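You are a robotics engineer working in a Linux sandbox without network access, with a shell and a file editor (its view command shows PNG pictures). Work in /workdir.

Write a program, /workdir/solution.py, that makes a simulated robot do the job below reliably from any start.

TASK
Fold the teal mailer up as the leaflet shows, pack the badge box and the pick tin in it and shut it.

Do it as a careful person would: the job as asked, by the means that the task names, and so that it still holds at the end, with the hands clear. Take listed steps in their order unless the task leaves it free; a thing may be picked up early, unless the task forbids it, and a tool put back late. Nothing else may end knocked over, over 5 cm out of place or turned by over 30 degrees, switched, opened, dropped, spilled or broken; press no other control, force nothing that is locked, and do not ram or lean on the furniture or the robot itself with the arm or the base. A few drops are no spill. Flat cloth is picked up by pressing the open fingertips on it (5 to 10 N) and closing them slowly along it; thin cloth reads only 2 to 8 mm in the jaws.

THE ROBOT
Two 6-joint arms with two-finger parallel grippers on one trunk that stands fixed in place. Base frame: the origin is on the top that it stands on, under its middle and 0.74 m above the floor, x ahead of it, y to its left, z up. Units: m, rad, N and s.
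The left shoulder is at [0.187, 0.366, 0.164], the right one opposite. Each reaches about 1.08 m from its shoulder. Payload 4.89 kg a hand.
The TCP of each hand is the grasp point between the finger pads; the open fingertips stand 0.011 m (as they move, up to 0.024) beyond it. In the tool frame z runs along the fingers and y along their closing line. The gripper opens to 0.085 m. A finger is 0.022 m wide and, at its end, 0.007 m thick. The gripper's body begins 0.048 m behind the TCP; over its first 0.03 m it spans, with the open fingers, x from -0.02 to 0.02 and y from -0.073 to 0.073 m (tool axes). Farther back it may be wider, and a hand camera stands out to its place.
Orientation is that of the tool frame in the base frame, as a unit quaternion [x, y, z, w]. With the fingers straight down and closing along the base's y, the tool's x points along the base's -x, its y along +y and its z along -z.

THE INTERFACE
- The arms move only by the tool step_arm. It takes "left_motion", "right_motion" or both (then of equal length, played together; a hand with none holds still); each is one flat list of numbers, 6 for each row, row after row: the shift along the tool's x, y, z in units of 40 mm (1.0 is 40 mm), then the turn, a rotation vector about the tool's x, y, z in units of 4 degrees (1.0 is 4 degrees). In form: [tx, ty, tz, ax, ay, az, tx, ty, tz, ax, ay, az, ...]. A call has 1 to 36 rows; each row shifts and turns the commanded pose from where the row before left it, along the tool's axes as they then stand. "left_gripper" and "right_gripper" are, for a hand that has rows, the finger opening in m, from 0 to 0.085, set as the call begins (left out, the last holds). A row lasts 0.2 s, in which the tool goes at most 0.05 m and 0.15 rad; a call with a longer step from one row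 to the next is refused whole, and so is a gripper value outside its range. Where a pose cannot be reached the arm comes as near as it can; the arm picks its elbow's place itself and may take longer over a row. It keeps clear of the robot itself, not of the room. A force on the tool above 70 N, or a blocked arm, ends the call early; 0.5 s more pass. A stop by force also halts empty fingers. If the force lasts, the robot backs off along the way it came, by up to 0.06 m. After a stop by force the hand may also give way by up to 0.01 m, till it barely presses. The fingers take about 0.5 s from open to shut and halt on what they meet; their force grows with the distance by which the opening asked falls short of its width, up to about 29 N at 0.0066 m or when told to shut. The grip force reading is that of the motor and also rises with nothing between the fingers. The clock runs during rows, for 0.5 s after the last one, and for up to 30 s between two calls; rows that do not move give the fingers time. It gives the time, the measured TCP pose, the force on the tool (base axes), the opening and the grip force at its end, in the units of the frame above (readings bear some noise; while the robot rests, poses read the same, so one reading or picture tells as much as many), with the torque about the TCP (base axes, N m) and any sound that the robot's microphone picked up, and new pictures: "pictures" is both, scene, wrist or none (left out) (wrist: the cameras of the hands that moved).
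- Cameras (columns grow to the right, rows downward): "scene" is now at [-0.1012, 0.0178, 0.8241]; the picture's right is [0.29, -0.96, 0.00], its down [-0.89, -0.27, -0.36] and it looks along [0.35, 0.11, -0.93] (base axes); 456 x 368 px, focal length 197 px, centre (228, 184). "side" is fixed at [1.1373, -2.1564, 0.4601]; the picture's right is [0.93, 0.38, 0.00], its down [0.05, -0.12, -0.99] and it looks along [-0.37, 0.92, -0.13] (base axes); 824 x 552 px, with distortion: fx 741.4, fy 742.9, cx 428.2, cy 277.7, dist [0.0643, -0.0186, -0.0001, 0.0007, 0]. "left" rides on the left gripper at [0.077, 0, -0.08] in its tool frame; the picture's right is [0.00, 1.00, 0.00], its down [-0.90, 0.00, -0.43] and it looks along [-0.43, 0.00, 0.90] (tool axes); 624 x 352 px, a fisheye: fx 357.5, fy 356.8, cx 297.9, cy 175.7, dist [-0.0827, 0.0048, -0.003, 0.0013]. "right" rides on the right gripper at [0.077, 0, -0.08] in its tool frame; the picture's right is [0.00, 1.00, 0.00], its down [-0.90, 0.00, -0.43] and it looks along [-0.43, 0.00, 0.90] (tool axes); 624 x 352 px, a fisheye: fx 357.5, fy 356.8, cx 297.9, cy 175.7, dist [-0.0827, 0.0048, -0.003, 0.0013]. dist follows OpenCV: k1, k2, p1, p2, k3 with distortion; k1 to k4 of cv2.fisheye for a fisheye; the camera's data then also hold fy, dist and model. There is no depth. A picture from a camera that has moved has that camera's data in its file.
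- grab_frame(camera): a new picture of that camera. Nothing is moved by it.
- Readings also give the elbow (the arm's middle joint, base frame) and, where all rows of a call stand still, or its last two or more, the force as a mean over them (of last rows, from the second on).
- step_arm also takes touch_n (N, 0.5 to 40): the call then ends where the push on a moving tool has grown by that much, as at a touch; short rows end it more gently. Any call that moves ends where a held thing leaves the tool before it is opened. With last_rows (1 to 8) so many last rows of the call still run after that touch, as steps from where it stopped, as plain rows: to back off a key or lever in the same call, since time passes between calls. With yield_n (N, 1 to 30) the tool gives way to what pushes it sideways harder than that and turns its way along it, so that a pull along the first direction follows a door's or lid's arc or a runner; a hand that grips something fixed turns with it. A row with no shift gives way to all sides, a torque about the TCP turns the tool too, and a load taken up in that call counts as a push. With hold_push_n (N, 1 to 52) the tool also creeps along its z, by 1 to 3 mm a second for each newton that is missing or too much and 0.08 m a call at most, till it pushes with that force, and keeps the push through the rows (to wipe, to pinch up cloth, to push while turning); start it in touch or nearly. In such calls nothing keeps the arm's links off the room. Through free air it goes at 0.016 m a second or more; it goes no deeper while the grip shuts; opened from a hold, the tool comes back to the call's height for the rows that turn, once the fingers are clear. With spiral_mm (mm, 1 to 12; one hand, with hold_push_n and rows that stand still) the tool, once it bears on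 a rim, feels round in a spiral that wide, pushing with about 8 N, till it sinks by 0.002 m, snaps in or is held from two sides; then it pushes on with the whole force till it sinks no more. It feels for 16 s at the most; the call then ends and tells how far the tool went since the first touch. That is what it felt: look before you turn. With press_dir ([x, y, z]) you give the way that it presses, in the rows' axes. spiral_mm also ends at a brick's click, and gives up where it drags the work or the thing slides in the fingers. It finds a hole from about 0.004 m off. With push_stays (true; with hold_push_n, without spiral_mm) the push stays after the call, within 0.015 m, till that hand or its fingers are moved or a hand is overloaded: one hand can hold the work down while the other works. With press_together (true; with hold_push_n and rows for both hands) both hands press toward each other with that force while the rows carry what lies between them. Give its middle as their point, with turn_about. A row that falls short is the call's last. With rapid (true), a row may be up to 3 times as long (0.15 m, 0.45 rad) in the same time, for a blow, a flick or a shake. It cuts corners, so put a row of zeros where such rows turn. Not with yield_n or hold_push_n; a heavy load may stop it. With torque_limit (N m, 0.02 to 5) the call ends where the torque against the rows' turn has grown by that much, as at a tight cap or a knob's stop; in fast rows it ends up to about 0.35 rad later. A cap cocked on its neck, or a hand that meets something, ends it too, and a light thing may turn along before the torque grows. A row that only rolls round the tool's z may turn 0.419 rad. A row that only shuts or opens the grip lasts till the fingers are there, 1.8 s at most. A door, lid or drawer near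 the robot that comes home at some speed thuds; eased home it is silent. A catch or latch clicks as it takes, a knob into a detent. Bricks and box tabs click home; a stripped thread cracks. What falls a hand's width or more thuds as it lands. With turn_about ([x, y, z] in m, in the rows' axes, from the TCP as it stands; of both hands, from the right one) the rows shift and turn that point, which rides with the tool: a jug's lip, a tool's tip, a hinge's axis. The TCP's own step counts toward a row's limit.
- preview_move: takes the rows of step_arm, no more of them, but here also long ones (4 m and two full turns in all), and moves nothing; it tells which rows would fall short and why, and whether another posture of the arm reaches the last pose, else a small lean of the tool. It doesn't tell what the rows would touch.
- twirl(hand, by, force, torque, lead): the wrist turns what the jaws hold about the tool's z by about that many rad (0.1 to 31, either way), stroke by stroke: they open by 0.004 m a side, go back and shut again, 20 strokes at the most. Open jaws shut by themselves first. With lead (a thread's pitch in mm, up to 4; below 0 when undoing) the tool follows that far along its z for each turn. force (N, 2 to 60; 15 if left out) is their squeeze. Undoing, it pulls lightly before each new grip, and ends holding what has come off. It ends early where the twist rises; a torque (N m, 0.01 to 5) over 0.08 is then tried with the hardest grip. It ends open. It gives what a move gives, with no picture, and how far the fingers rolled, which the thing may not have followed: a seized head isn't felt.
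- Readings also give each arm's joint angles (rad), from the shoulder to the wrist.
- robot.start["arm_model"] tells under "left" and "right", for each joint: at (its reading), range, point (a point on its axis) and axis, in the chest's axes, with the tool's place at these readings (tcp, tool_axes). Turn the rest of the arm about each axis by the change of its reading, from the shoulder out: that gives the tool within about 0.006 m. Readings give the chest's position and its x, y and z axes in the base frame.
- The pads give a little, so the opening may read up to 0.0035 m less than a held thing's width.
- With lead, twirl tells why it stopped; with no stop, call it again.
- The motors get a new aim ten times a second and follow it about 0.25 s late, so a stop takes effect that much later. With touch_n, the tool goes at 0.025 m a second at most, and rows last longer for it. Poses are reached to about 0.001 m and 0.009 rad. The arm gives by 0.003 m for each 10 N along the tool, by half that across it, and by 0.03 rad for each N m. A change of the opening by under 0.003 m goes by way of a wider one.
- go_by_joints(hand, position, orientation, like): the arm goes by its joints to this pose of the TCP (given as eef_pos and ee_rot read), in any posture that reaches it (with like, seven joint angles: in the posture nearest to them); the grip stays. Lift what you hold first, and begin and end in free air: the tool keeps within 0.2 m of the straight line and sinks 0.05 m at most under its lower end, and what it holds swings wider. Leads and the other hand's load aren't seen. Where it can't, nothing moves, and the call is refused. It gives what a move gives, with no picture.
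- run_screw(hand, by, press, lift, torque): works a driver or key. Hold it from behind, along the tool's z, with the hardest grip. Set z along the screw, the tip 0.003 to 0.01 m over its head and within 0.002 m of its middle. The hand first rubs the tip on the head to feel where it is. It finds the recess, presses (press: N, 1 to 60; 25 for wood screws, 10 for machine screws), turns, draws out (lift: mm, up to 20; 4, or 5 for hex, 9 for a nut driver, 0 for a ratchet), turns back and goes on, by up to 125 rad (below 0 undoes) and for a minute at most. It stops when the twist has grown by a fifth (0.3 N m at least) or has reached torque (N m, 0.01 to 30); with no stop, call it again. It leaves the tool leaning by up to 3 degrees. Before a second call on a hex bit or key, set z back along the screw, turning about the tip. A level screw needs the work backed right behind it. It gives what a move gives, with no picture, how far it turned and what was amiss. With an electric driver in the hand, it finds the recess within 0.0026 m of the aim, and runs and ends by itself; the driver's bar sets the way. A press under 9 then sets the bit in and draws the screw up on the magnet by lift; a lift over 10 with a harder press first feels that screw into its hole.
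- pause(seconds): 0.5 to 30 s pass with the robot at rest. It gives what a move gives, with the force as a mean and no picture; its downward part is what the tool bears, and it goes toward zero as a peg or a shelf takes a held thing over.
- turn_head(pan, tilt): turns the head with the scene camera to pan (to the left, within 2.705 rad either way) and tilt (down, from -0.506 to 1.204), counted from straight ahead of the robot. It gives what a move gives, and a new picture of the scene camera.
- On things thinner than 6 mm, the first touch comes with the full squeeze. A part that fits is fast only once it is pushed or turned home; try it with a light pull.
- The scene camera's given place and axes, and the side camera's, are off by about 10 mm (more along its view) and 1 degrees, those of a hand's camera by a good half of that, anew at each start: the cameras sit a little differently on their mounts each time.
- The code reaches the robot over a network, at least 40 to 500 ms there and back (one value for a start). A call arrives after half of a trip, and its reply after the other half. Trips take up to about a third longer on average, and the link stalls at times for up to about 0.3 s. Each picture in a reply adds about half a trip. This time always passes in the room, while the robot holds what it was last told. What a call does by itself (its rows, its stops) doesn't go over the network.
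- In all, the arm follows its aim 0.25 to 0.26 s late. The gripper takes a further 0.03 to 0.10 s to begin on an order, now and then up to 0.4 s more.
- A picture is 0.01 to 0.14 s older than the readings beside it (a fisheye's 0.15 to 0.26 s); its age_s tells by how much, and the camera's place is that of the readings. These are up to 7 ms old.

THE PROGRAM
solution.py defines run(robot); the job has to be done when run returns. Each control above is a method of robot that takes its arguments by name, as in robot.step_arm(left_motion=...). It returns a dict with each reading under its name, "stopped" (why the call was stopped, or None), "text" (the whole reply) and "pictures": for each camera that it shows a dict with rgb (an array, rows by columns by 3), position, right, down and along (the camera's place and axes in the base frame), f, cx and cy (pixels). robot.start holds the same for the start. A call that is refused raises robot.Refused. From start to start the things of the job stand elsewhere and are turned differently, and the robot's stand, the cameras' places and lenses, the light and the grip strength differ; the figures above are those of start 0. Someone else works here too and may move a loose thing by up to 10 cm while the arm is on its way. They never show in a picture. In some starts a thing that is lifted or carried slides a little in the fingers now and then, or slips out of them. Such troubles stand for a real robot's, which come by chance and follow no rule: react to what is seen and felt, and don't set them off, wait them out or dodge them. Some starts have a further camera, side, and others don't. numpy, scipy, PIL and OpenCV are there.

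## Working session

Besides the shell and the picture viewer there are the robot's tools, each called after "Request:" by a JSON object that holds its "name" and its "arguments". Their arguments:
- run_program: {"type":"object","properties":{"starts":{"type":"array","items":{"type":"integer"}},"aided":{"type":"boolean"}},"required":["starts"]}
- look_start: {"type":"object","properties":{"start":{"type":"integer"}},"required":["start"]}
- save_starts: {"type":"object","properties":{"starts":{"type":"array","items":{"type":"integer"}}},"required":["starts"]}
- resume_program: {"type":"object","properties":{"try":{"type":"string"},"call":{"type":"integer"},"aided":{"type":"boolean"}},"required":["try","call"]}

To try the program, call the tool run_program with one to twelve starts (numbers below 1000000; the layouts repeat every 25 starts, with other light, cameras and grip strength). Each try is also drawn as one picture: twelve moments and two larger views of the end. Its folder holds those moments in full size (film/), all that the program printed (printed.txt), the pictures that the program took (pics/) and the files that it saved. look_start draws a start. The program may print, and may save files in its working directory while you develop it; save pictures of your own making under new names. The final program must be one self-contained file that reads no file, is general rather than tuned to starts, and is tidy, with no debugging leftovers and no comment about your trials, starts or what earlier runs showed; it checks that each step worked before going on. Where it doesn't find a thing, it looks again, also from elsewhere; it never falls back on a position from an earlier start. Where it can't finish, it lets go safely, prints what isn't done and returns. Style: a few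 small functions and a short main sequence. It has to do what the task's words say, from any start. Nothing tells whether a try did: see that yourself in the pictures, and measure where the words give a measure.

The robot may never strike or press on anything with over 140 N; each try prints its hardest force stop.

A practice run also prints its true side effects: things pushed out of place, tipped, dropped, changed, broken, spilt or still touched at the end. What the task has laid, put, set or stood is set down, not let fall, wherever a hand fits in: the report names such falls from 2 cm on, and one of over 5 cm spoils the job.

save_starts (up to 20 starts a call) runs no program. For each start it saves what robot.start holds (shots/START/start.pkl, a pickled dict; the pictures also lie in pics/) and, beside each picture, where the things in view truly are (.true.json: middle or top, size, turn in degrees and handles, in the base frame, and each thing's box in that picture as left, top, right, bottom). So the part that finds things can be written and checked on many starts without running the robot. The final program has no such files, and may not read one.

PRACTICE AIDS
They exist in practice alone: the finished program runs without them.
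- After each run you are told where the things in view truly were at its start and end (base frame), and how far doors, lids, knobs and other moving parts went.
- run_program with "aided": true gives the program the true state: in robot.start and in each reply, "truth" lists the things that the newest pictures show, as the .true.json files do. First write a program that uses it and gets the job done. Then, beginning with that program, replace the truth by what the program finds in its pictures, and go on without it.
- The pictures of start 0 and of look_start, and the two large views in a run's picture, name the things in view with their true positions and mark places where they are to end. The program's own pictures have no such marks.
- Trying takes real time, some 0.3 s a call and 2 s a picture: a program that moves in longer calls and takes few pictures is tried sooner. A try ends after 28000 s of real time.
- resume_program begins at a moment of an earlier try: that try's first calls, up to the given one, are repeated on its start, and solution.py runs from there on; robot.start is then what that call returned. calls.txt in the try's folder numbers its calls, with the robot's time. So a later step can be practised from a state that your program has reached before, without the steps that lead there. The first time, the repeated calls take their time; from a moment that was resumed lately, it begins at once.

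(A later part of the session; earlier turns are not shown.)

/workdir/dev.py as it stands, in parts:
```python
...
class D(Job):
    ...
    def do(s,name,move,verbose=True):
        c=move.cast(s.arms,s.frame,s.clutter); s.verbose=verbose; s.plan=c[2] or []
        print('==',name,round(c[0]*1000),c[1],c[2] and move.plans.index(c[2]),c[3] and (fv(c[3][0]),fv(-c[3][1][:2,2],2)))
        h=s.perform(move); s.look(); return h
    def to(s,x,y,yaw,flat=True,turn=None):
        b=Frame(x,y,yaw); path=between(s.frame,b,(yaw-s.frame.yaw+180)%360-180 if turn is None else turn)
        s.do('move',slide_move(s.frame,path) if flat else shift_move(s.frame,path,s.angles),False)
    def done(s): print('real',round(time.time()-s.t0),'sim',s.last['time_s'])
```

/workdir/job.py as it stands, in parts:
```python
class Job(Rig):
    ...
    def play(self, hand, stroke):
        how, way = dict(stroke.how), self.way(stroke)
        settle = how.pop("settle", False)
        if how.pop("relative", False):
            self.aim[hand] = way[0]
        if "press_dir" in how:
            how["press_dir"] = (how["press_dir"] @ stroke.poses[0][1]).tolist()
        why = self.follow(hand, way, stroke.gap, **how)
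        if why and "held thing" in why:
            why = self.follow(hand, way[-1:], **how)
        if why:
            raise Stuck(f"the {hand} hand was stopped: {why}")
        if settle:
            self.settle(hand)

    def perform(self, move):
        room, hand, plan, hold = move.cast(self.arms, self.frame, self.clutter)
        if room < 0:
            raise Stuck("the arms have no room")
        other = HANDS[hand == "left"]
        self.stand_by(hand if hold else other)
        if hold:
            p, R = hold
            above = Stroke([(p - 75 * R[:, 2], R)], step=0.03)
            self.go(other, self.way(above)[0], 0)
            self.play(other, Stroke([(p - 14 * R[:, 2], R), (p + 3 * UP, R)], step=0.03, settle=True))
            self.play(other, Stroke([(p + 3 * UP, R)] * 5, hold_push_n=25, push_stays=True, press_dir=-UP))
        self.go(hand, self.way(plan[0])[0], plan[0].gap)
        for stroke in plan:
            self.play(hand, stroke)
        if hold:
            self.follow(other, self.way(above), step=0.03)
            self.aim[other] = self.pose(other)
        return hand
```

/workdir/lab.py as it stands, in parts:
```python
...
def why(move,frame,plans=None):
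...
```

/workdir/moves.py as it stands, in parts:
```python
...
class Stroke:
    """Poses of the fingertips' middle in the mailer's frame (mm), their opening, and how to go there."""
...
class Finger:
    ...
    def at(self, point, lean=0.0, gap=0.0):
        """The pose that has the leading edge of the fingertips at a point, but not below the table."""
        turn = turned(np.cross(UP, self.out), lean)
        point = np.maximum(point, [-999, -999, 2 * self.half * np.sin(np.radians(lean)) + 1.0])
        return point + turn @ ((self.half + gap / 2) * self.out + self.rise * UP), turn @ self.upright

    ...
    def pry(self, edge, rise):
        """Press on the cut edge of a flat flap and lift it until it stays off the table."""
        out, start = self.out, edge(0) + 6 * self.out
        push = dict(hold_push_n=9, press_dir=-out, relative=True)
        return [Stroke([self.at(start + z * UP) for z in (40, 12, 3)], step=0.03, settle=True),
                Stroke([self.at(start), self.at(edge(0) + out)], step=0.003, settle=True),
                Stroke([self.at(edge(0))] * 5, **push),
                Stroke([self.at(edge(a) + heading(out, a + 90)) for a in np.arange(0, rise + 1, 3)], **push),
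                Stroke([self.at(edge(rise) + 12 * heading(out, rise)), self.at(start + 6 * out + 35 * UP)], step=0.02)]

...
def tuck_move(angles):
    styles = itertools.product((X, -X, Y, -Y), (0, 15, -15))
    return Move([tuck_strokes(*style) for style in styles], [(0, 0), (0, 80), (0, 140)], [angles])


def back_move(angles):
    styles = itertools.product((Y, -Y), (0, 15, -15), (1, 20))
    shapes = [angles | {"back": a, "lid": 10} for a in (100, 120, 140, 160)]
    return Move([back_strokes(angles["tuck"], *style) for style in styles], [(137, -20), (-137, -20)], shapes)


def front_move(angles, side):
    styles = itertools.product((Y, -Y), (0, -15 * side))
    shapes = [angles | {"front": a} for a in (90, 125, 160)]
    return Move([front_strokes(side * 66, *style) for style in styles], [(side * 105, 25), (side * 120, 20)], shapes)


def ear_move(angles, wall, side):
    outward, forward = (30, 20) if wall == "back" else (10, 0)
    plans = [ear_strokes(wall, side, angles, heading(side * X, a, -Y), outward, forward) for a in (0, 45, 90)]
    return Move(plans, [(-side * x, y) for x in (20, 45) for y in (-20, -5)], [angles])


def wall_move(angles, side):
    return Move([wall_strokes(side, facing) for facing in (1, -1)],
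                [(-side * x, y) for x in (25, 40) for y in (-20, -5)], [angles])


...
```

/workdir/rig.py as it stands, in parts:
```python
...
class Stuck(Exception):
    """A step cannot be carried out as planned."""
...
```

```bash
cd /workdir; sed -i 's/itertools.product((X, -X, Y, -Y), (0, 15, -15))/itertools.product((Y, -Y), (0, 15, -15))/' moves.py
```

```text
(no output)
```

Request:
{"name": "run_program", "arguments": {"starts": [4], "aided": true}}

```text
start 4: the program crashed; ended at 62 s after 36 calls; force stops 0; side effects: mailer left roll is still touched; picture: runs/029_start4/film.png
truly, at the start (base frame, m): teal mailer middle [0.301, 0.001, 0.002], turned 112.0 degrees; badge box middle [0.221, -0.269, 0.009], turned -117.0 degrees; teal mailer inside top [0.297, 0.0, 0.003], turned 112.0 degrees; pick tin middle [0.378, 0.355, 0.008], turned -39.0 degrees; teal mailer left inner wall middle [0.369, -0.163, 0.002], turned to 0.0 degrees (shut 90.0, open 0.0); teal mailer left front ear middle [0.415, -0.063, 0.002], turned to -0.0 degrees (shut 90.0, open 0.0); teal mailer left wall top middle [0.357, -0.133, 0.002], turned to 0.0 degrees (shut 90.0, open 0.0); teal mailer left outer wall middle [0.344, -0.103, 0.002], turned to -0.0 degrees (shut 90.0, open 0.0); teal mailer left back ear middle [0.266, -0.124, 0.002], turned to 0.0 degrees (shut 90.0, open 0.0); teal mailer front wall middle [0.377, 0.033, 0.002], turned to 0.0 degrees (shut 90.0, open 0.0)
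truly, at the end (base frame, m): teal mailer middle [0.307, 0.049, 0.002], turned 70.0 degrees; badge box middle [0.221, -0.269, 0.009], turned -117.0 degrees; teal mailer inside top [0.304, 0.05, 0.003], turned 70.0 degrees; pick tin middle [0.378, 0.355, 0.008], turned -39.0 degrees; teal mailer left wall top middle [0.258, -0.088, 0.001], turned to -0.5 degrees (shut 90.0, open 0.0); teal mailer left outer wall middle [0.269, -0.058, 0.002], turned to -0.1 degrees (shut 90.0, open 0.0); teal mailer left inner wall middle [0.247, -0.119, 0.001], turned to 0.7 degrees (shut 90.0, open 0.0); teal mailer tuck flap middle [0.082, 0.13, 0.002], turned to 1.0 degrees (shut 90.0, open 0.0); teal mailer left front ear middle [0.348, -0.075, 0.002], turned to 0.4 degrees (shut 90.0, open 0.0); teal mailer left back ear middle [0.196, -0.021, 0.002], turned to 0.5 degrees (shut 90.0, open 0.0); teal mailer lid middle [0.154, 0.104, 0.002], turned to 0.2 degrees (shut 90.0, open 0.0); teal mailer left lid wing middle [0.122, 0.016, 0.002], turned to 0.3 degrees (shut 90.0, open 0.0); teal mailer right lid wing middle [0.186, 0.192, 0.002], turned to 0.0 degrees (shut 90.0, open 0.0); teal mailer front wall middle [0.384, 0.021, 0.002], turned to 0.1 degrees (shut 90.0, open 0.0); teal mailer back wall middle [0.23, 0.077, 0.002], turned to -0.1 degrees (shut 90.0, open 0.0); teal mailer right back ear middle [0.266, 0.173, 0.002], turned to 0.1 degrees (shut 90.0, open 0.0)
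truly, parts that move: teal mailer left inner wall turns from 90 (shut) to 0 (open) degrees: 0 at the start, 0 to 0.7 on the way, 0.7 at the end; teal mailer left front ear turns from 90 (shut) to 0 (open) degrees: -0 at the start, -0 to 0.4 on the way, 0.4 at the end; teal mailer left wall top turns from 90 (shut) to 0 (open) degrees: 0 at the start, -0.5 to 0 on the way, -0.5 at the end; teal mailer left outer wall turns from 90 (shut) to 0 (open) degrees: -0 at the start, -0.1 to 0.4 on the way, -0.1 at the end; teal mailer left back ear turns from 90 (shut) to 0 (open) degrees: 0 at the start, 0 to 0.5 on the way, 0.5 at the end; teal mailer front wall turns from 90 (shut) to 0 (open) degrees: 0 at the start, 0 to 0.1 on the way, 0.1 at the end; teal mailer left lid wing turns from 90 (shut) to 0 (open) degrees: 0 at the start, 0 to 0.3 on the way, 0.3 at the end; teal mailer right outer wall turns from 90 (shut) to 0 (open) degrees: -0 at the start, -0 to 0.1 on the way, 0 at the end
M (0.301 0.001) 112.3  t=0
== move 30 left 2 None
M (0.300 0.050) 70.8  t=16
== tuck 30 left 0 ('(0 0 3)', '(-0.00 -0.00)')
H r (-1 -1 2) g0 F(-9 1 23)  
0 l (-0 282 3) g0 F(-1 0 0)  
1 l (-0 278 1) g0 F(-0 0 0)  
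2 l (1 276 1) g0 F(2 9 1)  (1 -2)0/0
3 l (0 270 38) g0 F(-1 12 2) B=3 lid=8 tuck=5 (1 -2)0/0
4 l (1 293 34) g0 F(-0 0 -0) B=0 lid=0 tuck=1 (1 -2)0/0
M (0.303 0.050) 70.9  t=43
== back 30 left 0 ('(-137 -20 6)', '(-0.29 0.00)')
H r (-137 -20 5) g0 F(-4 4 28)  
0 l (1 285 2) g0 F(-0 -1 0)  
1 l (3 270 23) g0 F(1 -0 0)  (0 -4)-1/0
Traceback (most recent call last):
  File "solution.py", line 6, in run
    x.do('back',back_move(x.angles))
    ~~~~^^^^^^^^^^^^^^^^^^^^^^^^^^^^
  File "<string>", line 48, in do
  File "<string>", line 49, in perform
  File "<string>", line 41, in play
  File "<string>", line 31, in play
<run_path>.Stuck: the left hand was stopped: stopped in row 3 (left hand): the force on the tool changed by as much as was asked; the commanded pose now lies on the row's line, as far along as the tool got
```

```bash
cd /workdir; python3 - <<'E'
s=open('moves.py').read()
s=s.replace("""self.at(edge(0) + out)], step=0.003, settle=True),
                Stroke([self.at(edge(0))] * 5, **push),""","""self.at(edge(0) + 3 * out)], step=0.003, settle=True),
                Stroke([self.at(edge(0) - 5 * out)], step=0.0007, touch_n=3, feel=True),""")
s=s.replace("[(0, 0), (0, 80), (0, 140)]","[(0, 125), (0, 150)]")
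s=s.replace("for a in np.arange(0, rise + 1, 3)], **push)","for a in (0, 0, *range(0, rise + 1, 3))], **push)")
open('moves.py','w').write(s)
s=open('job.py').read()
s=s.replace("""settle = how.pop("settle", False)""","""settle, feel = how.pop("settle", False), how.pop("feel", False)""")
s=s.replace("""        if why:
            raise Stuck(f"the {hand} hand was stopped: {why}")""","""        if feel != bool(why):
            raise Stuck(f"the {hand} hand {why[:90] if why else 'felt nothing'}")""")
s=s.replace("hold_push_n=25","hold_push_n=32")
open('job.py','w').write(s)
E
cat > solution.py <<'E'
exec(open('/workdir/dev.py').read())
def run(robot):
  x=D(robot)
  try:
    x.to(0.30,0.05,71)
    x.do('tuck',tuck_move(x.angles))
    x.do('back',back_move(x.angles))
    x.do('front',front_move(x.angles,1))
    for s in(1,-1):
        for w in('front','back'): x.do(f'ear {w} {s}',ear_move(x.angles,w,s))
    x.to(0.28,0,90,False)
    x.do('w+',wall_move(x.angles,1))
  except Stuck as e: print('STUCK',e)
  x.done()
E
```

```text
(no output)
```

Request:
{"name": "run_program", "arguments": {"starts": [4], "aided": true}}

```text
start 4: the program ran to its end; ended at 44 s after 24 calls; force stops 0; side effects: mailer lid is still touched; picture: runs/030_start4/film.png
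truly, at the start (base frame, m): teal mailer middle [0.301, 0.001, 0.002], turned 112.0 degrees; badge box middle [0.221, -0.269, 0.009], turned -117.0 degrees; teal mailer inside top [0.297, 0.0, 0.003], turned 112.0 degrees; pick tin middle [0.378, 0.355, 0.008], turned -39.0 degrees; teal mailer left inner wall middle [0.369, -0.163, 0.002], turned to 0.0 degrees (shut 90.0, open 0.0); teal mailer left front ear middle [0.415, -0.063, 0.002], turned to -0.0 degrees (shut 90.0, open 0.0); teal mailer left wall top middle [0.357, -0.133, 0.002], turned to 0.0 degrees (shut 90.0, open 0.0); teal mailer left outer wall middle [0.344, -0.103, 0.002], turned to -0.0 degrees (shut 90.0, open 0.0); teal mailer left back ear middle [0.266, -0.124, 0.002], turned to 0.0 degrees (shut 90.0, open 0.0); teal mailer front wall middle [0.377, 0.033, 0.002], turned to 0.0 degrees (shut 90.0, open 0.0)
truly, at the end (base frame, m): teal mailer middle [0.301, 0.052, 0.002], turned 71.0 degrees; badge box middle [0.221, -0.269, 0.009], turned -117.0 degrees; teal mailer inside top [0.297, 0.053, 0.003], turned 71.0 degrees; pick tin middle [0.378, 0.355, 0.008], turned -39.0 degrees; teal mailer lid middle [0.147, 0.104, 0.001], turned to 0.1 degrees (shut 90.0, open 0.0); teal mailer back wall middle [0.223, 0.078, 0.001], turned to -0.1 degrees (shut 90.0, open 0.0); teal mailer tuck flap middle [0.074, 0.129, 0.002], turned to -0.0 degrees (shut 90.0, open 0.0); teal mailer right lid wing middle [0.177, 0.193, 0.002], turned to 0.3 degrees (shut 90.0, open 0.0); teal mailer left lid wing middle [0.116, 0.016, 0.002], turned to 0.5 degrees (shut 90.0, open 0.0); teal mailer right back ear middle [0.258, 0.175, 0.002], turned to 0.2 degrees (shut 90.0, open 0.0); teal mailer left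 back ear middle [0.191, -0.02, 0.002], turned to 0.6 degrees (shut 90.0, open 0.0); teal mailer right outer wall middle [0.337, 0.158, 0.002], turned to 0.0 degrees (shut 90.0, open 0.0); teal mailer left outer wall middle [0.264, -0.055, 0.002], turned to 0.5 degrees (shut 90.0, open 0.0); teal mailer right wall top middle [0.348, 0.19, 0.002], turned to 0.0 degrees (shut 90.0, open 0.0); teal mailer left wall top middle [0.253, -0.086, 0.002], turned to 0.0 degrees (shut 90.0, open 0.0); teal mailer front wall middle [0.378, 0.025, 0.002], turned to 0.1 degrees (shut 90.0, open 0.0)
truly, parts that move: teal mailer left inner wall turns from 90 (shut) to 0 (open) degrees: 0 at the start, 0 to 0 on the way, 0 at the end; teal mailer left front ear turns from 90 (shut) to 0 (open) degrees: -0 at the start, -0 to 0.6 on the way, 0.6 at the end; teal mailer left wall top turns from 90 (shut) to 0 (open) degrees: 0 at the start, 0 to 0.1 on the way, 0 at the end; teal mailer left outer wall turns from 90 (shut) to 0 (open) degrees: -0 at the start, -0 to 0.6 on the way, 0.5 at the end; teal mailer left back ear turns from 90 (shut) to 0 (open) degrees: 0 at the start, 0 to 0.6 on the way, 0.6 at the end; teal mailer front wall turns from 90 (shut) to 0 (open) degrees: 0 at the start, 0 to 0.1 on the way, 0.1 at the end; teal mailer left lid wing turns from 90 (shut) to 0 (open) degrees: 0 at the start, 0 to 0.5 on the way, 0.5 at the end; teal mailer right outer wall turns from 90 (shut) to 0 (open) degrees: -0 at the start, -0 to -0 on the way, 0 at the end
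M (0.301 0.001) 112.3  t=0
== move 30 left 2 None
M (0.300 0.051) 71.3  t=16
== tuck 30 left 0 ('(0 125 3)', '(-0.00 -0.00)')
H r (1 125 2) g0 F(-9 0 31)  
0 l (-0 283 3) g0 F(0 -0 -1)  
1 l (-1 280 1) g0 F(0 0 0)  
2 l (-1 277 1) g0 F(1 1 -0)  
3 l (-1 244 38) g0 F(0 0 0)  
STUCK the left hand fell short
real 66 sim 43.6
```

```bash
cd /workdir; python3 - <<'E'
s=open('moves.py').read()
s=s.replace("""touch_n=3, feel=True),""","""touch_n=3, feel=True),
                Stroke([self.at(edge(0))] * 5, **push),""")
s=s.replace("for a in (0, 0, *range(0, rise + 1, 3))], **push)","for a in range(0, rise + 1, 3)], **push)")
open('moves.py','w').write(s)
E
```

```text
(no output)
```

Request:
{"name": "run_program", "arguments": {"starts": [4], "aided": true}}

```text
start 4: the program ran to its end; ended at 45 s after 25 calls; force stops 0; side effects: mailer lid is still touched; picture: runs/031_start4/film.png
truly, at the start (base frame, m): teal mailer middle [0.301, 0.001, 0.002], turned 112.0 degrees; badge box middle [0.221, -0.269, 0.009], turned -117.0 degrees; teal mailer inside top [0.297, 0.0, 0.003], turned 112.0 degrees; pick tin middle [0.378, 0.355, 0.008], turned -39.0 degrees; teal mailer left inner wall middle [0.369, -0.163, 0.002], turned to 0.0 degrees (shut 90.0, open 0.0); teal mailer left front ear middle [0.415, -0.063, 0.002], turned to -0.0 degrees (shut 90.0, open 0.0); teal mailer left wall top middle [0.357, -0.133, 0.002], turned to 0.0 degrees (shut 90.0, open 0.0); teal mailer left outer wall middle [0.344, -0.103, 0.002], turned to -0.0 degrees (shut 90.0, open 0.0); teal mailer left back ear middle [0.266, -0.124, 0.002], turned to 0.0 degrees (shut 90.0, open 0.0); teal mailer front wall middle [0.377, 0.033, 0.002], turned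 to 0.0 degrees (shut 90.0, open 0.0)
truly, at the end (base frame, m): teal mailer middle [0.3, 0.052, 0.002], turned 71.0 degrees; badge box middle [0.221, -0.269, 0.009], turned -117.0 degrees; teal mailer inside top [0.297, 0.053, 0.003], turned 71.0 degrees; pick tin middle [0.378, 0.355, 0.008], turned -39.0 degrees; teal mailer lid middle [0.147, 0.104, 0.001], turned to 0.1 degrees (shut 90.0, open 0.0); teal mailer back wall middle [0.223, 0.078, 0.001], turned to -0.1 degrees (shut 90.0, open 0.0); teal mailer tuck flap middle [0.074, 0.129, 0.002], turned to 0.1 degrees (shut 90.0, open 0.0); teal mailer left lid wing middle [0.116, 0.016, 0.002], turned to 0.5 degrees (shut 90.0, open 0.0); teal mailer right lid wing middle [0.177, 0.193, 0.002], turned to 0.4 degrees (shut 90.0, open 0.0); teal mailer left back ear middle [0.191, -0.02, 0.002], turned to 0.6 degrees (shut 90.0, open 0.0); teal mailer right back ear middle [0.257, 0.175, 0.002], turned to 0.2 degrees (shut 90.0, open 0.0); teal mailer left outer wall middle [0.264, -0.055, 0.002], turned to 0.6 degrees (shut 90.0, open 0.0); teal mailer right outer wall middle [0.337, 0.158, 0.002], turned to 0.0 degrees (shut 90.0, open 0.0); teal mailer left wall top middle [0.253, -0.086, 0.002], turned to 0.1 degrees (shut 90.0, open 0.0); teal mailer right wall top middle [0.348, 0.19, 0.002], turned to 0.0 degrees (shut 90.0, open 0.0); teal mailer front wall middle [0.378, 0.025, 0.002], turned to 0.1 degrees (shut 90.0, open 0.0)
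truly, parts that move: teal mailer left inner wall turns from 90 (shut) to 0 (open) degrees: 0 at the start, 0 to 0 on the way, 0 at the end; teal mailer left front ear turns from 90 (shut) to 0 (open) degrees: -0 at the start, -0 to 0.6 on the way, 0.6 at the end; teal mailer left wall top turns from 90 (shut) to 0 (open) degrees: 0 at the start, 0 to 0.1 on the way, 0.1 at the end; teal mailer left outer wall turns from 90 (shut) to 0 (open) degrees: -0 at the start, -0 to 0.6 on the way, 0.6 at the end; teal mailer left back ear turns from 90 (shut) to 0 (open) degrees: 0 at the start, 0 to 0.6 on the way, 0.6 at the end; teal mailer front wall turns from 90 (shut) to 0 (open) degrees: 0 at the start, 0 to 0.1 on the way, 0.1 at the end; teal mailer left lid wing turns from 90 (shut) to 0 (open) degrees: 0 at the start, 0 to 0.5 on the way, 0.5 at the end; teal mailer right outer wall turns from 90 (shut) to 0 (open) degrees: -0 at the start, -0 to -0 on the way, 0 at the end
M (0.301 0.001) 112.3  t=0
== move 30 left 2 None
M (0.300 0.051) 71.3  t=16
== tuck 30 left 0 ('(0 125 3)', '(-0.00 -0.00)')
H r (1 124 2) g0 F(-7 -2 31)  
0 l (-0 283 3) g0 F(-0 0 1)  
1 l (0 280 1) g0 F(1 -0 -0)  
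2 l (-1 277 2) g0 F(-0 -0 0)  
3 l (-1 277 1) g0 F(-1 8 -0)  
4 l (-1 244 39) g0 F(0 -1 1)  
STUCK the left hand fell short
real 52 sim 45.0
```

```bash
cd /workdir; sed -i 's/hold_push_n=9,/hold_push_n=16,/' moves.py; sed -i 's/hold_push_n=32/hold_push_n=42/' job.py
```

```text
(no output)
```

Request:
{"name": "run_program", "arguments": {"starts": [4], "aided": true}}

```text
start 4: the program ran to its end; ended at 280 s after 146 calls; force stops 0; side effects: none; picture: runs/032_start4/film.png
truly, at the start (base frame, m): teal mailer middle [0.301, 0.001, 0.002], turned 112.0 degrees; badge box middle [0.221, -0.269, 0.009], turned -117.0 degrees; teal mailer inside top [0.297, 0.0, 0.003], turned 112.0 degrees; pick tin middle [0.378, 0.355, 0.008], turned -39.0 degrees; teal mailer left inner wall middle [0.369, -0.163, 0.002], turned to 0.0 degrees (shut 90.0, open 0.0); teal mailer left front ear middle [0.415, -0.063, 0.002], turned to -0.0 degrees (shut 90.0, open 0.0); teal mailer left wall top middle [0.357, -0.133, 0.002], turned to 0.0 degrees (shut 90.0, open 0.0); teal mailer left outer wall middle [0.344, -0.103, 0.002], turned to -0.0 degrees (shut 90.0, open 0.0); teal mailer left back ear middle [0.266, -0.124, 0.002], turned to 0.0 degrees (shut 90.0, open 0.0); teal mailer front wall middle [0.377, 0.033, 0.002], turned to 0.0 degrees (shut 90.0, open 0.0)
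truly, at the end (base frame, m): teal mailer middle [0.291, -0.002, 0.002], turned 90.0 degrees; badge box middle [0.221, -0.269, 0.009], turned -117.0 degrees; teal mailer inside top [0.287, -0.002, 0.003], turned 90.0 degrees; pick tin middle [0.378, 0.355, 0.008], turned -39.0 degrees; teal mailer right inner wall middle [0.291, 0.099, 0.07], turned to 71.3 degrees (shut 90.0, open 0.0); teal mailer right wall top middle [0.291, 0.121, 0.05], turned to 22.0 degrees (shut 90.0, open 0.0); teal mailer left back ear middle [0.212, -0.104, 0.014], turned to -1.4 degrees (shut 90.0, open 0.0); teal mailer left front ear middle [0.333, -0.088, 0.036], turned to 74.6 degrees (shut 90.0, open 0.0); teal mailer left outer wall middle [0.29, -0.115, 0.002], turned to 0.4 degrees (shut 90.0, open 0.0); teal mailer right front ear middle [0.334, 0.084, 0.036], turned to 74.1 degrees (shut 90.0, open 0.0); teal mailer right outer wall middle [0.291, 0.101, 0.024], turned to 49.6 degrees (shut 90.0, open 0.0); teal mailer left wall top middle [0.29, -0.147, 0.002], turned to -0.5 degrees (shut 90.0, open 0.0); teal mailer back wall middle [0.212, -0.001, 0.015], turned to 27.0 degrees (shut 90.0, open 0.0); teal mailer left lid wing middle [0.141, -0.094, 0.055], turned to -0.6 degrees (shut 90.0, open 0.0); teal mailer left inner wall middle [0.29, -0.18, 0.002], turned to 0.8 degrees (shut 90.0, open 0.0); teal mailer front wall middle [0.354, -0.002, 0.029], turned to 67.7 degrees (shut 90.0, open 0.0)
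truly, parts that move: teal mailer left inner wall turns from 90 (shut) to 0 (open) degrees: 0 at the start, 0 to 1 on the way, 0.8 at the end; teal mailer left front ear turns from 90 (shut) to 0 (open) degrees: -0 at the start, -12.9 to 143.4 on the way, 74.6 at the end; teal mailer left wall top turns from 90 (shut) to 0 (open) degrees: 0 at the start, -0.5 to 0 on the way, -0.5 at the end; teal mailer left outer wall turns from 90 (shut) to 0 (open) degrees: -0 at the start, -0.2 to 0.5 on the way, 0.4 at the end; teal mailer left back ear turns from 90 (shut) to 0 (open) degrees: 0 at the start, -1.6 to 0.4 on the way, -1.4 at the end; teal mailer front wall turns from 90 (shut) to 0 (open) degrees: 0 at the start, 0 to 144.2 on the way, 67.7 at the end; teal mailer left lid wing turns from 90 (shut) to 0 (open) degrees: 0 at the start, -0.7 to 0.6 on the way, -0.6 at the end; teal mailer right outer wall turns from 90 (shut) to 0 (open) degrees: -0 at the start, -0.2 to 93.4 on the way, 49.6 at the end
 -0)  
1 r (65 -125 0) g0 F(0 -0 -0)  
2 r (66 -123 2) g0 F(-0 -0 0)  
3 r (65 -122 2) g0 F(-2 -16 -0)  
4 r (65 -107 40) g0 F(-2 -8 4) F=41 
5 r (66 -128 36) g0 F(0 -1 -0) F=15 
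6 r (66 -130 3) g0 F(-0 1 1)  
7 r (66 -81 37) g0 F(0 -4 0) F=68 
8 r (65 -28 23) g0 F(-4 -9 20) F=144 eF+=-13 eF-=-12 
9 r (66 -100 82) g0 F(-1 1 1) F=75 eF+=-3 eF-=-3 
M (0.301 0.052) 69.7 B=45 F=75 eF+=-3 eF-=-3 lid=6 tuck=35 t=124
== ear front 1 30 left 0 ('(-45 -5 7)', '(0.00 0.29)')
H r (-45 -5 4) g0 F(-10 1 40)  
0 l (110 -84 22) g0 F(0 0 1)  
1 l (59 -26 22) g0 F(0 0 1) F=72 eF+=142 
2 l (117 -29 92) g0 F(1 -0 0) eF+=74 
M (0.301 0.053) 69.7 B=45 F=72 eF+=74 eF-=-3 lid=6 tuck=35 t=148
== ear back 1 26 left 0 ('(-45 -20 3)', '(-0.00 -0.00)')
H r (-45 -20 2) g0 F(-11 4 40)  
0 l (113 90 18) g0 F(2 1 2) B=14 (-0 -2)-1/0
1 l (60 34 17) g0 F(0 -0 -1) B=27 eB+=-2 (1 -2)-1/0
2 l (134 19 80) g0 F(0 -0 -1) eF+=63 (1 -2)-1/0
M (0.303 0.053) 69.0 B=27 F=72 eF+=63 eF-=-3 lid=6 tuck=35 t=170
== ear front -1 30 right 0 ('(20 -20 6)', '(0.29 -0.00)')
H l (20 -20 5) g0 F(-1 11 41)  
0 r (-108 -84 21) g0 F(0 0 -1)  
1 r (-57 -26 21) g0 F(-1 -0 0) eF-=143 
2 r (-114 -28 91) g0 F(0 1 -0) eF-=75 
M (0.303 0.053) 68.9 B=28 F=70 eF+=63 eF-=75 lid=5 tuck=35 t=190
== ear back -1 20 right 1 ('(45 -20 3)', '(-0.00 -0.00)')
H l (45 -20 2) g0 F(3 11 41)  
0 r (-110 97 12) g0 F(-1 1 1) B=7 
1 r (-57 40 12) g0 F(0 -0 0) B=20 eB-=-2 
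2 r (-130 23 75) g0 F(1 1 0)  
M (0.304 0.053) 68.9 B=20 eB-=-2 F=70 eF+=63 eF-=75 lid=5 tuck=35 t=211
== move 30 left 0 None
M (0.292 0.000) 89.9 B=27 F=75 eF+=63 eF-=75 lid=5 tuck=35 t=224
== w+ 30 left 0 ('(-40 -5 10)', '(-0.39 0.39)')
H r (-40 -5 7) g0 F(-3 2 42)  
0 l (224 0 4) g0 F(0 1 -0)  
1 l (220 -1 2) g0 F(0 -0 0)  
2 l (217 -0 2) g0 F(1 1 0)  
3 l (217 -1 2) g0 F(15 -1 1)  
4 l (183 -1 54) g0 F(0 -1 1) i+=16 t+=-2 
5 l (222 -0 36) g0 F(-0 -1 -0)  
6 l (225 -1 3) g0 F(-0 0 -0)  
7 l (185 1 57) g0 F(2 1 1) i+=38 o+=14 t+=11 
8 l (114 1 99) g0 F(2 -1 1) F=70 eF+=69 i+=51 o+=48 t+=14 
9 l (133 0 96) g58 F(1 0 1) i+=62 
10 l (59 -0 67) g58 F(0 -0 1) eF+=98 i+=78 o+=93 
11 l (57 -1 48) g59 F(1 -1 0) i+=98 t+=11 
12 l (62 0 38) g49 F(1 1 1) eF+=89 i+=115 o+=89 
13 l (67 0 31) g38 F(-1 -2 2) i+=128 
14 l (69 0 29) g30 F(-8 1 6) t+=20 
15 l (72 0 26) g25 F(-11 2 9) i+=124 t+=30 
16 l (78 1 23) g14 F(-3 -1 3) t+=48 
17 l (79 1 90) g30 F(-1 0 0) eF+=74 i+=72 o+=50 t+=22 
M (0.291 -0.002) 89.5 B=27 F=68 eF+=74 eF-=75 i+=71 lid=5 o+=50 t+=22 tuck=35 t=280
real 401 sim 280.2
```

```bash
cd /workdir; ls; head -c 7000 runs/032_start4/printed.txt
```

```text
dev.py
job.py
kin.py
lab.py
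lib0.py
model.py
moves.py
pics
rect.py
rig.py
runs
sheet.py
shots
solution.py
start0
tmp
tops.py
M (0.301 0.001) 112.3  t=0
== move 30 left 2 None
M (0.300 0.051) 70.9  t=16
== tuck 30 left 0 ('(0 125 3)', '(-0.00 -0.00)')
H r (1 124 2) g0 F(-12 1 42)  
0 l (-1 283 3) g0 F(-0 0 1)  
1 l (-0 280 0) g0 F(-1 0 0)  
2 l (-1 277 0) g0 F(0 1 0)  
3 l (-0 276 0) g0 F(-1 16 4)  
4 l (-0 260 38) g0 F(-0 9 4) tuck=45 
5 l (-1 285 34) g0 F(0 0 -0) tuck=18 
M (0.302 0.052) 70.8 tuck=18 t=47
== back 29 left 0 ('(-137 -20 6)', '(-0.29 0.00)')
H r (-136 -20 5) g0 F(-7 7 42)  
0 l (-0 286 3) g0 F(-0 1 0)  
1 l (0 241 86) g0 F(-0 3 0) B=12 lid=12 tuck=35 
2 l (-1 -120 38) g0 F(-1 1 -0) B=46 lid=6 
3 l (3 131 239) g0 F(-0 -0 -0)  
M (0.303 0.051) 70.7 B=46 lid=6 tuck=35 t=85
== front 30 right 0 ('(120 20 7)', '(0.29 -0.00)')
H l (120 19 4) g0 F(-4 9 41)  
0 r (65 -128 3) g0 F(-0 -0 -0)  
1 r (65 -125 0) g0 F(0 -0 -0)  
2 r (66 -123 2) g0 F(-0 -0 0)  
3 r (65 -122 2) g0 F(-2 -16 -0)  
4 r (65 -107 40) g0 F(-2 -8 4) F=41 
5 r (66 -128 36) g0 F(0 -1 -0) F=15 
6 r (66 -130 3) g0 F(-0 1 1)  
7 r (66 -81 37) g0 F(0 -4 0) F=68 
8 r (65 -28 23) g0 F(-4 -9 20) F=144 eF+=-13 eF-=-12 
9 r (66 -100 82) g0 F(-1 1 1) F=75 eF+=-3 eF-=-3 
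M (0.301 0.052) 69.7 B=45 F=75 eF+=-3 eF-=-3 lid=6 tuck=35 t=124
== ear front 1 30 left 0 ('(-45 -5 7)', '(0.00 0.29)')
H r (-45 -5 4) g0 F(-10 1 40)  
0 l (110 -84 22) g0 F(0 0 1)  
1 l (59 -26 22) g0 F(0 0 1) F=72 eF+=142 
2 l (117 -29 92) g0 F(1 -0 0) eF+=74 
M (0.301 0.053) 69.7 B=45 F=72 eF+=74 eF-=-3 lid=6 tuck=35 t=148
== ear back 1 26 left 0 ('(-45 -20 3)', '(-0.00 -0.00)')
H r (-45 -20 2) g0 F(-11 4 40)  
0 l (113 90 18) g0 F(2 1 2) B=14 (-0 -2)-1/0
1 l (60 34 17) g0 F(0 -0 -1) B=27 eB+=-2 (1 -2)-1/0
2 l (134 19 80) g0 F(0 -0 -1) eF+=63 (1 -2)-1/0
M (0.303 0.053) 69.0 B=27 F=72 eF+=63 eF-=-3 lid=6 tuck=35 t=170
== ear front -1 30 right 0 ('(20 -20 6)', '(0.29 -0.00)')
H l (20 -20 5) g0 F(-1 11 41)  
0 r (-108 -84 21) g0 F(0 0 -1)  
1 r (-57 -26 21) g0 F(-1 -0 0) eF-=143 
2 r (-114 -28 91) g0 F(0 1 -0) eF-=75 
M (0.303 0.053) 68.9 B=28 F=70 eF+=63 eF-=75 lid=5 tuck=35 t=190
== ear back -1 20 right 1 ('(45 -20 3)', '(-0.00 -0.00)')
H l (45 -20 2) g0 F(3 11 41)  
0 r (-110 97 12) g0 F(-1 1 1) B=7 
1 r (-57 40 12) g0 F(0 -0 0) B=20 eB-=-2 
2 r (-130 23 75) g0 F(1 1 0)  
M (0.304 0.053) 68.9 B=20 eB-=-2 F=70 eF+=63 eF-=75 lid=5 tuck=35 t=211
== move 30 left 0 None
M (0.292 0.000) 89.9 B=27 F=75 eF+=63 eF-=75 lid=5 tuck=35 t=224
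== w+ 30 left 0 ('(-40 -5 10)', '(-0.39 0.39)')
H r (-40 -5 7) g0 F(-3 2 42)  
0 l (224 0 4) g0 F(0 1 -0)  
1 l (220 -1 2) g0 F(0 -0 0)  
2 l (217 -0 2) g0 F(1 1 0)  
3 l (217 -1 2) g0 F(15 -1 1)  
4 l (183 -1 54) g0 F(0 -1 1) i+=16 t+=-2 
5 l (222 -0 36) g0 F(-0 -1 -0)  
6 l (225 -1 3) g0 F(-0 0 -0)  
7 l (185 1 57) g0 F(2 1 1) i+=38 o+=14 t+=11 
8 l (114 1 99) g0 F(2 -1 1) F=70 eF+=69 i+=51 o+=48 t+=14 
9 l (133 0 96) g58 F(1 0 1) i+=62 
10 l (59 -0 67) g58 F(0 -0 1) eF+=98 i+=78 o+=93 
11 l (57 -1 48) g59 F(1 -1 0) i+=98 t+=11 
12 l (62 0 38) g49 F(1 1 1) eF+=89 i+=115 o+=89 
13 l (67 0 31) g38 F(-1 -2 2) i+=128 
14 l (69 0 29) g30 F(-8 1 6) t+=20 
15 l (72 0 26) g25 F(-11 2 9) i+=124 t+=30 
16 l (78 1 23) g14 F(-3 -1 3) t+=48 
17 l (79 1 90) g30 F(-1 0 0) eF+=74 i+=72 o+=50 t+=22 
M (0.291 -0.002) 89.5 B=27 F=68 eF+=74 eF-=75 i+=71 lid=5 o+=50 t+=22 tuck=35 t=280
real 401 sim 280.2
```

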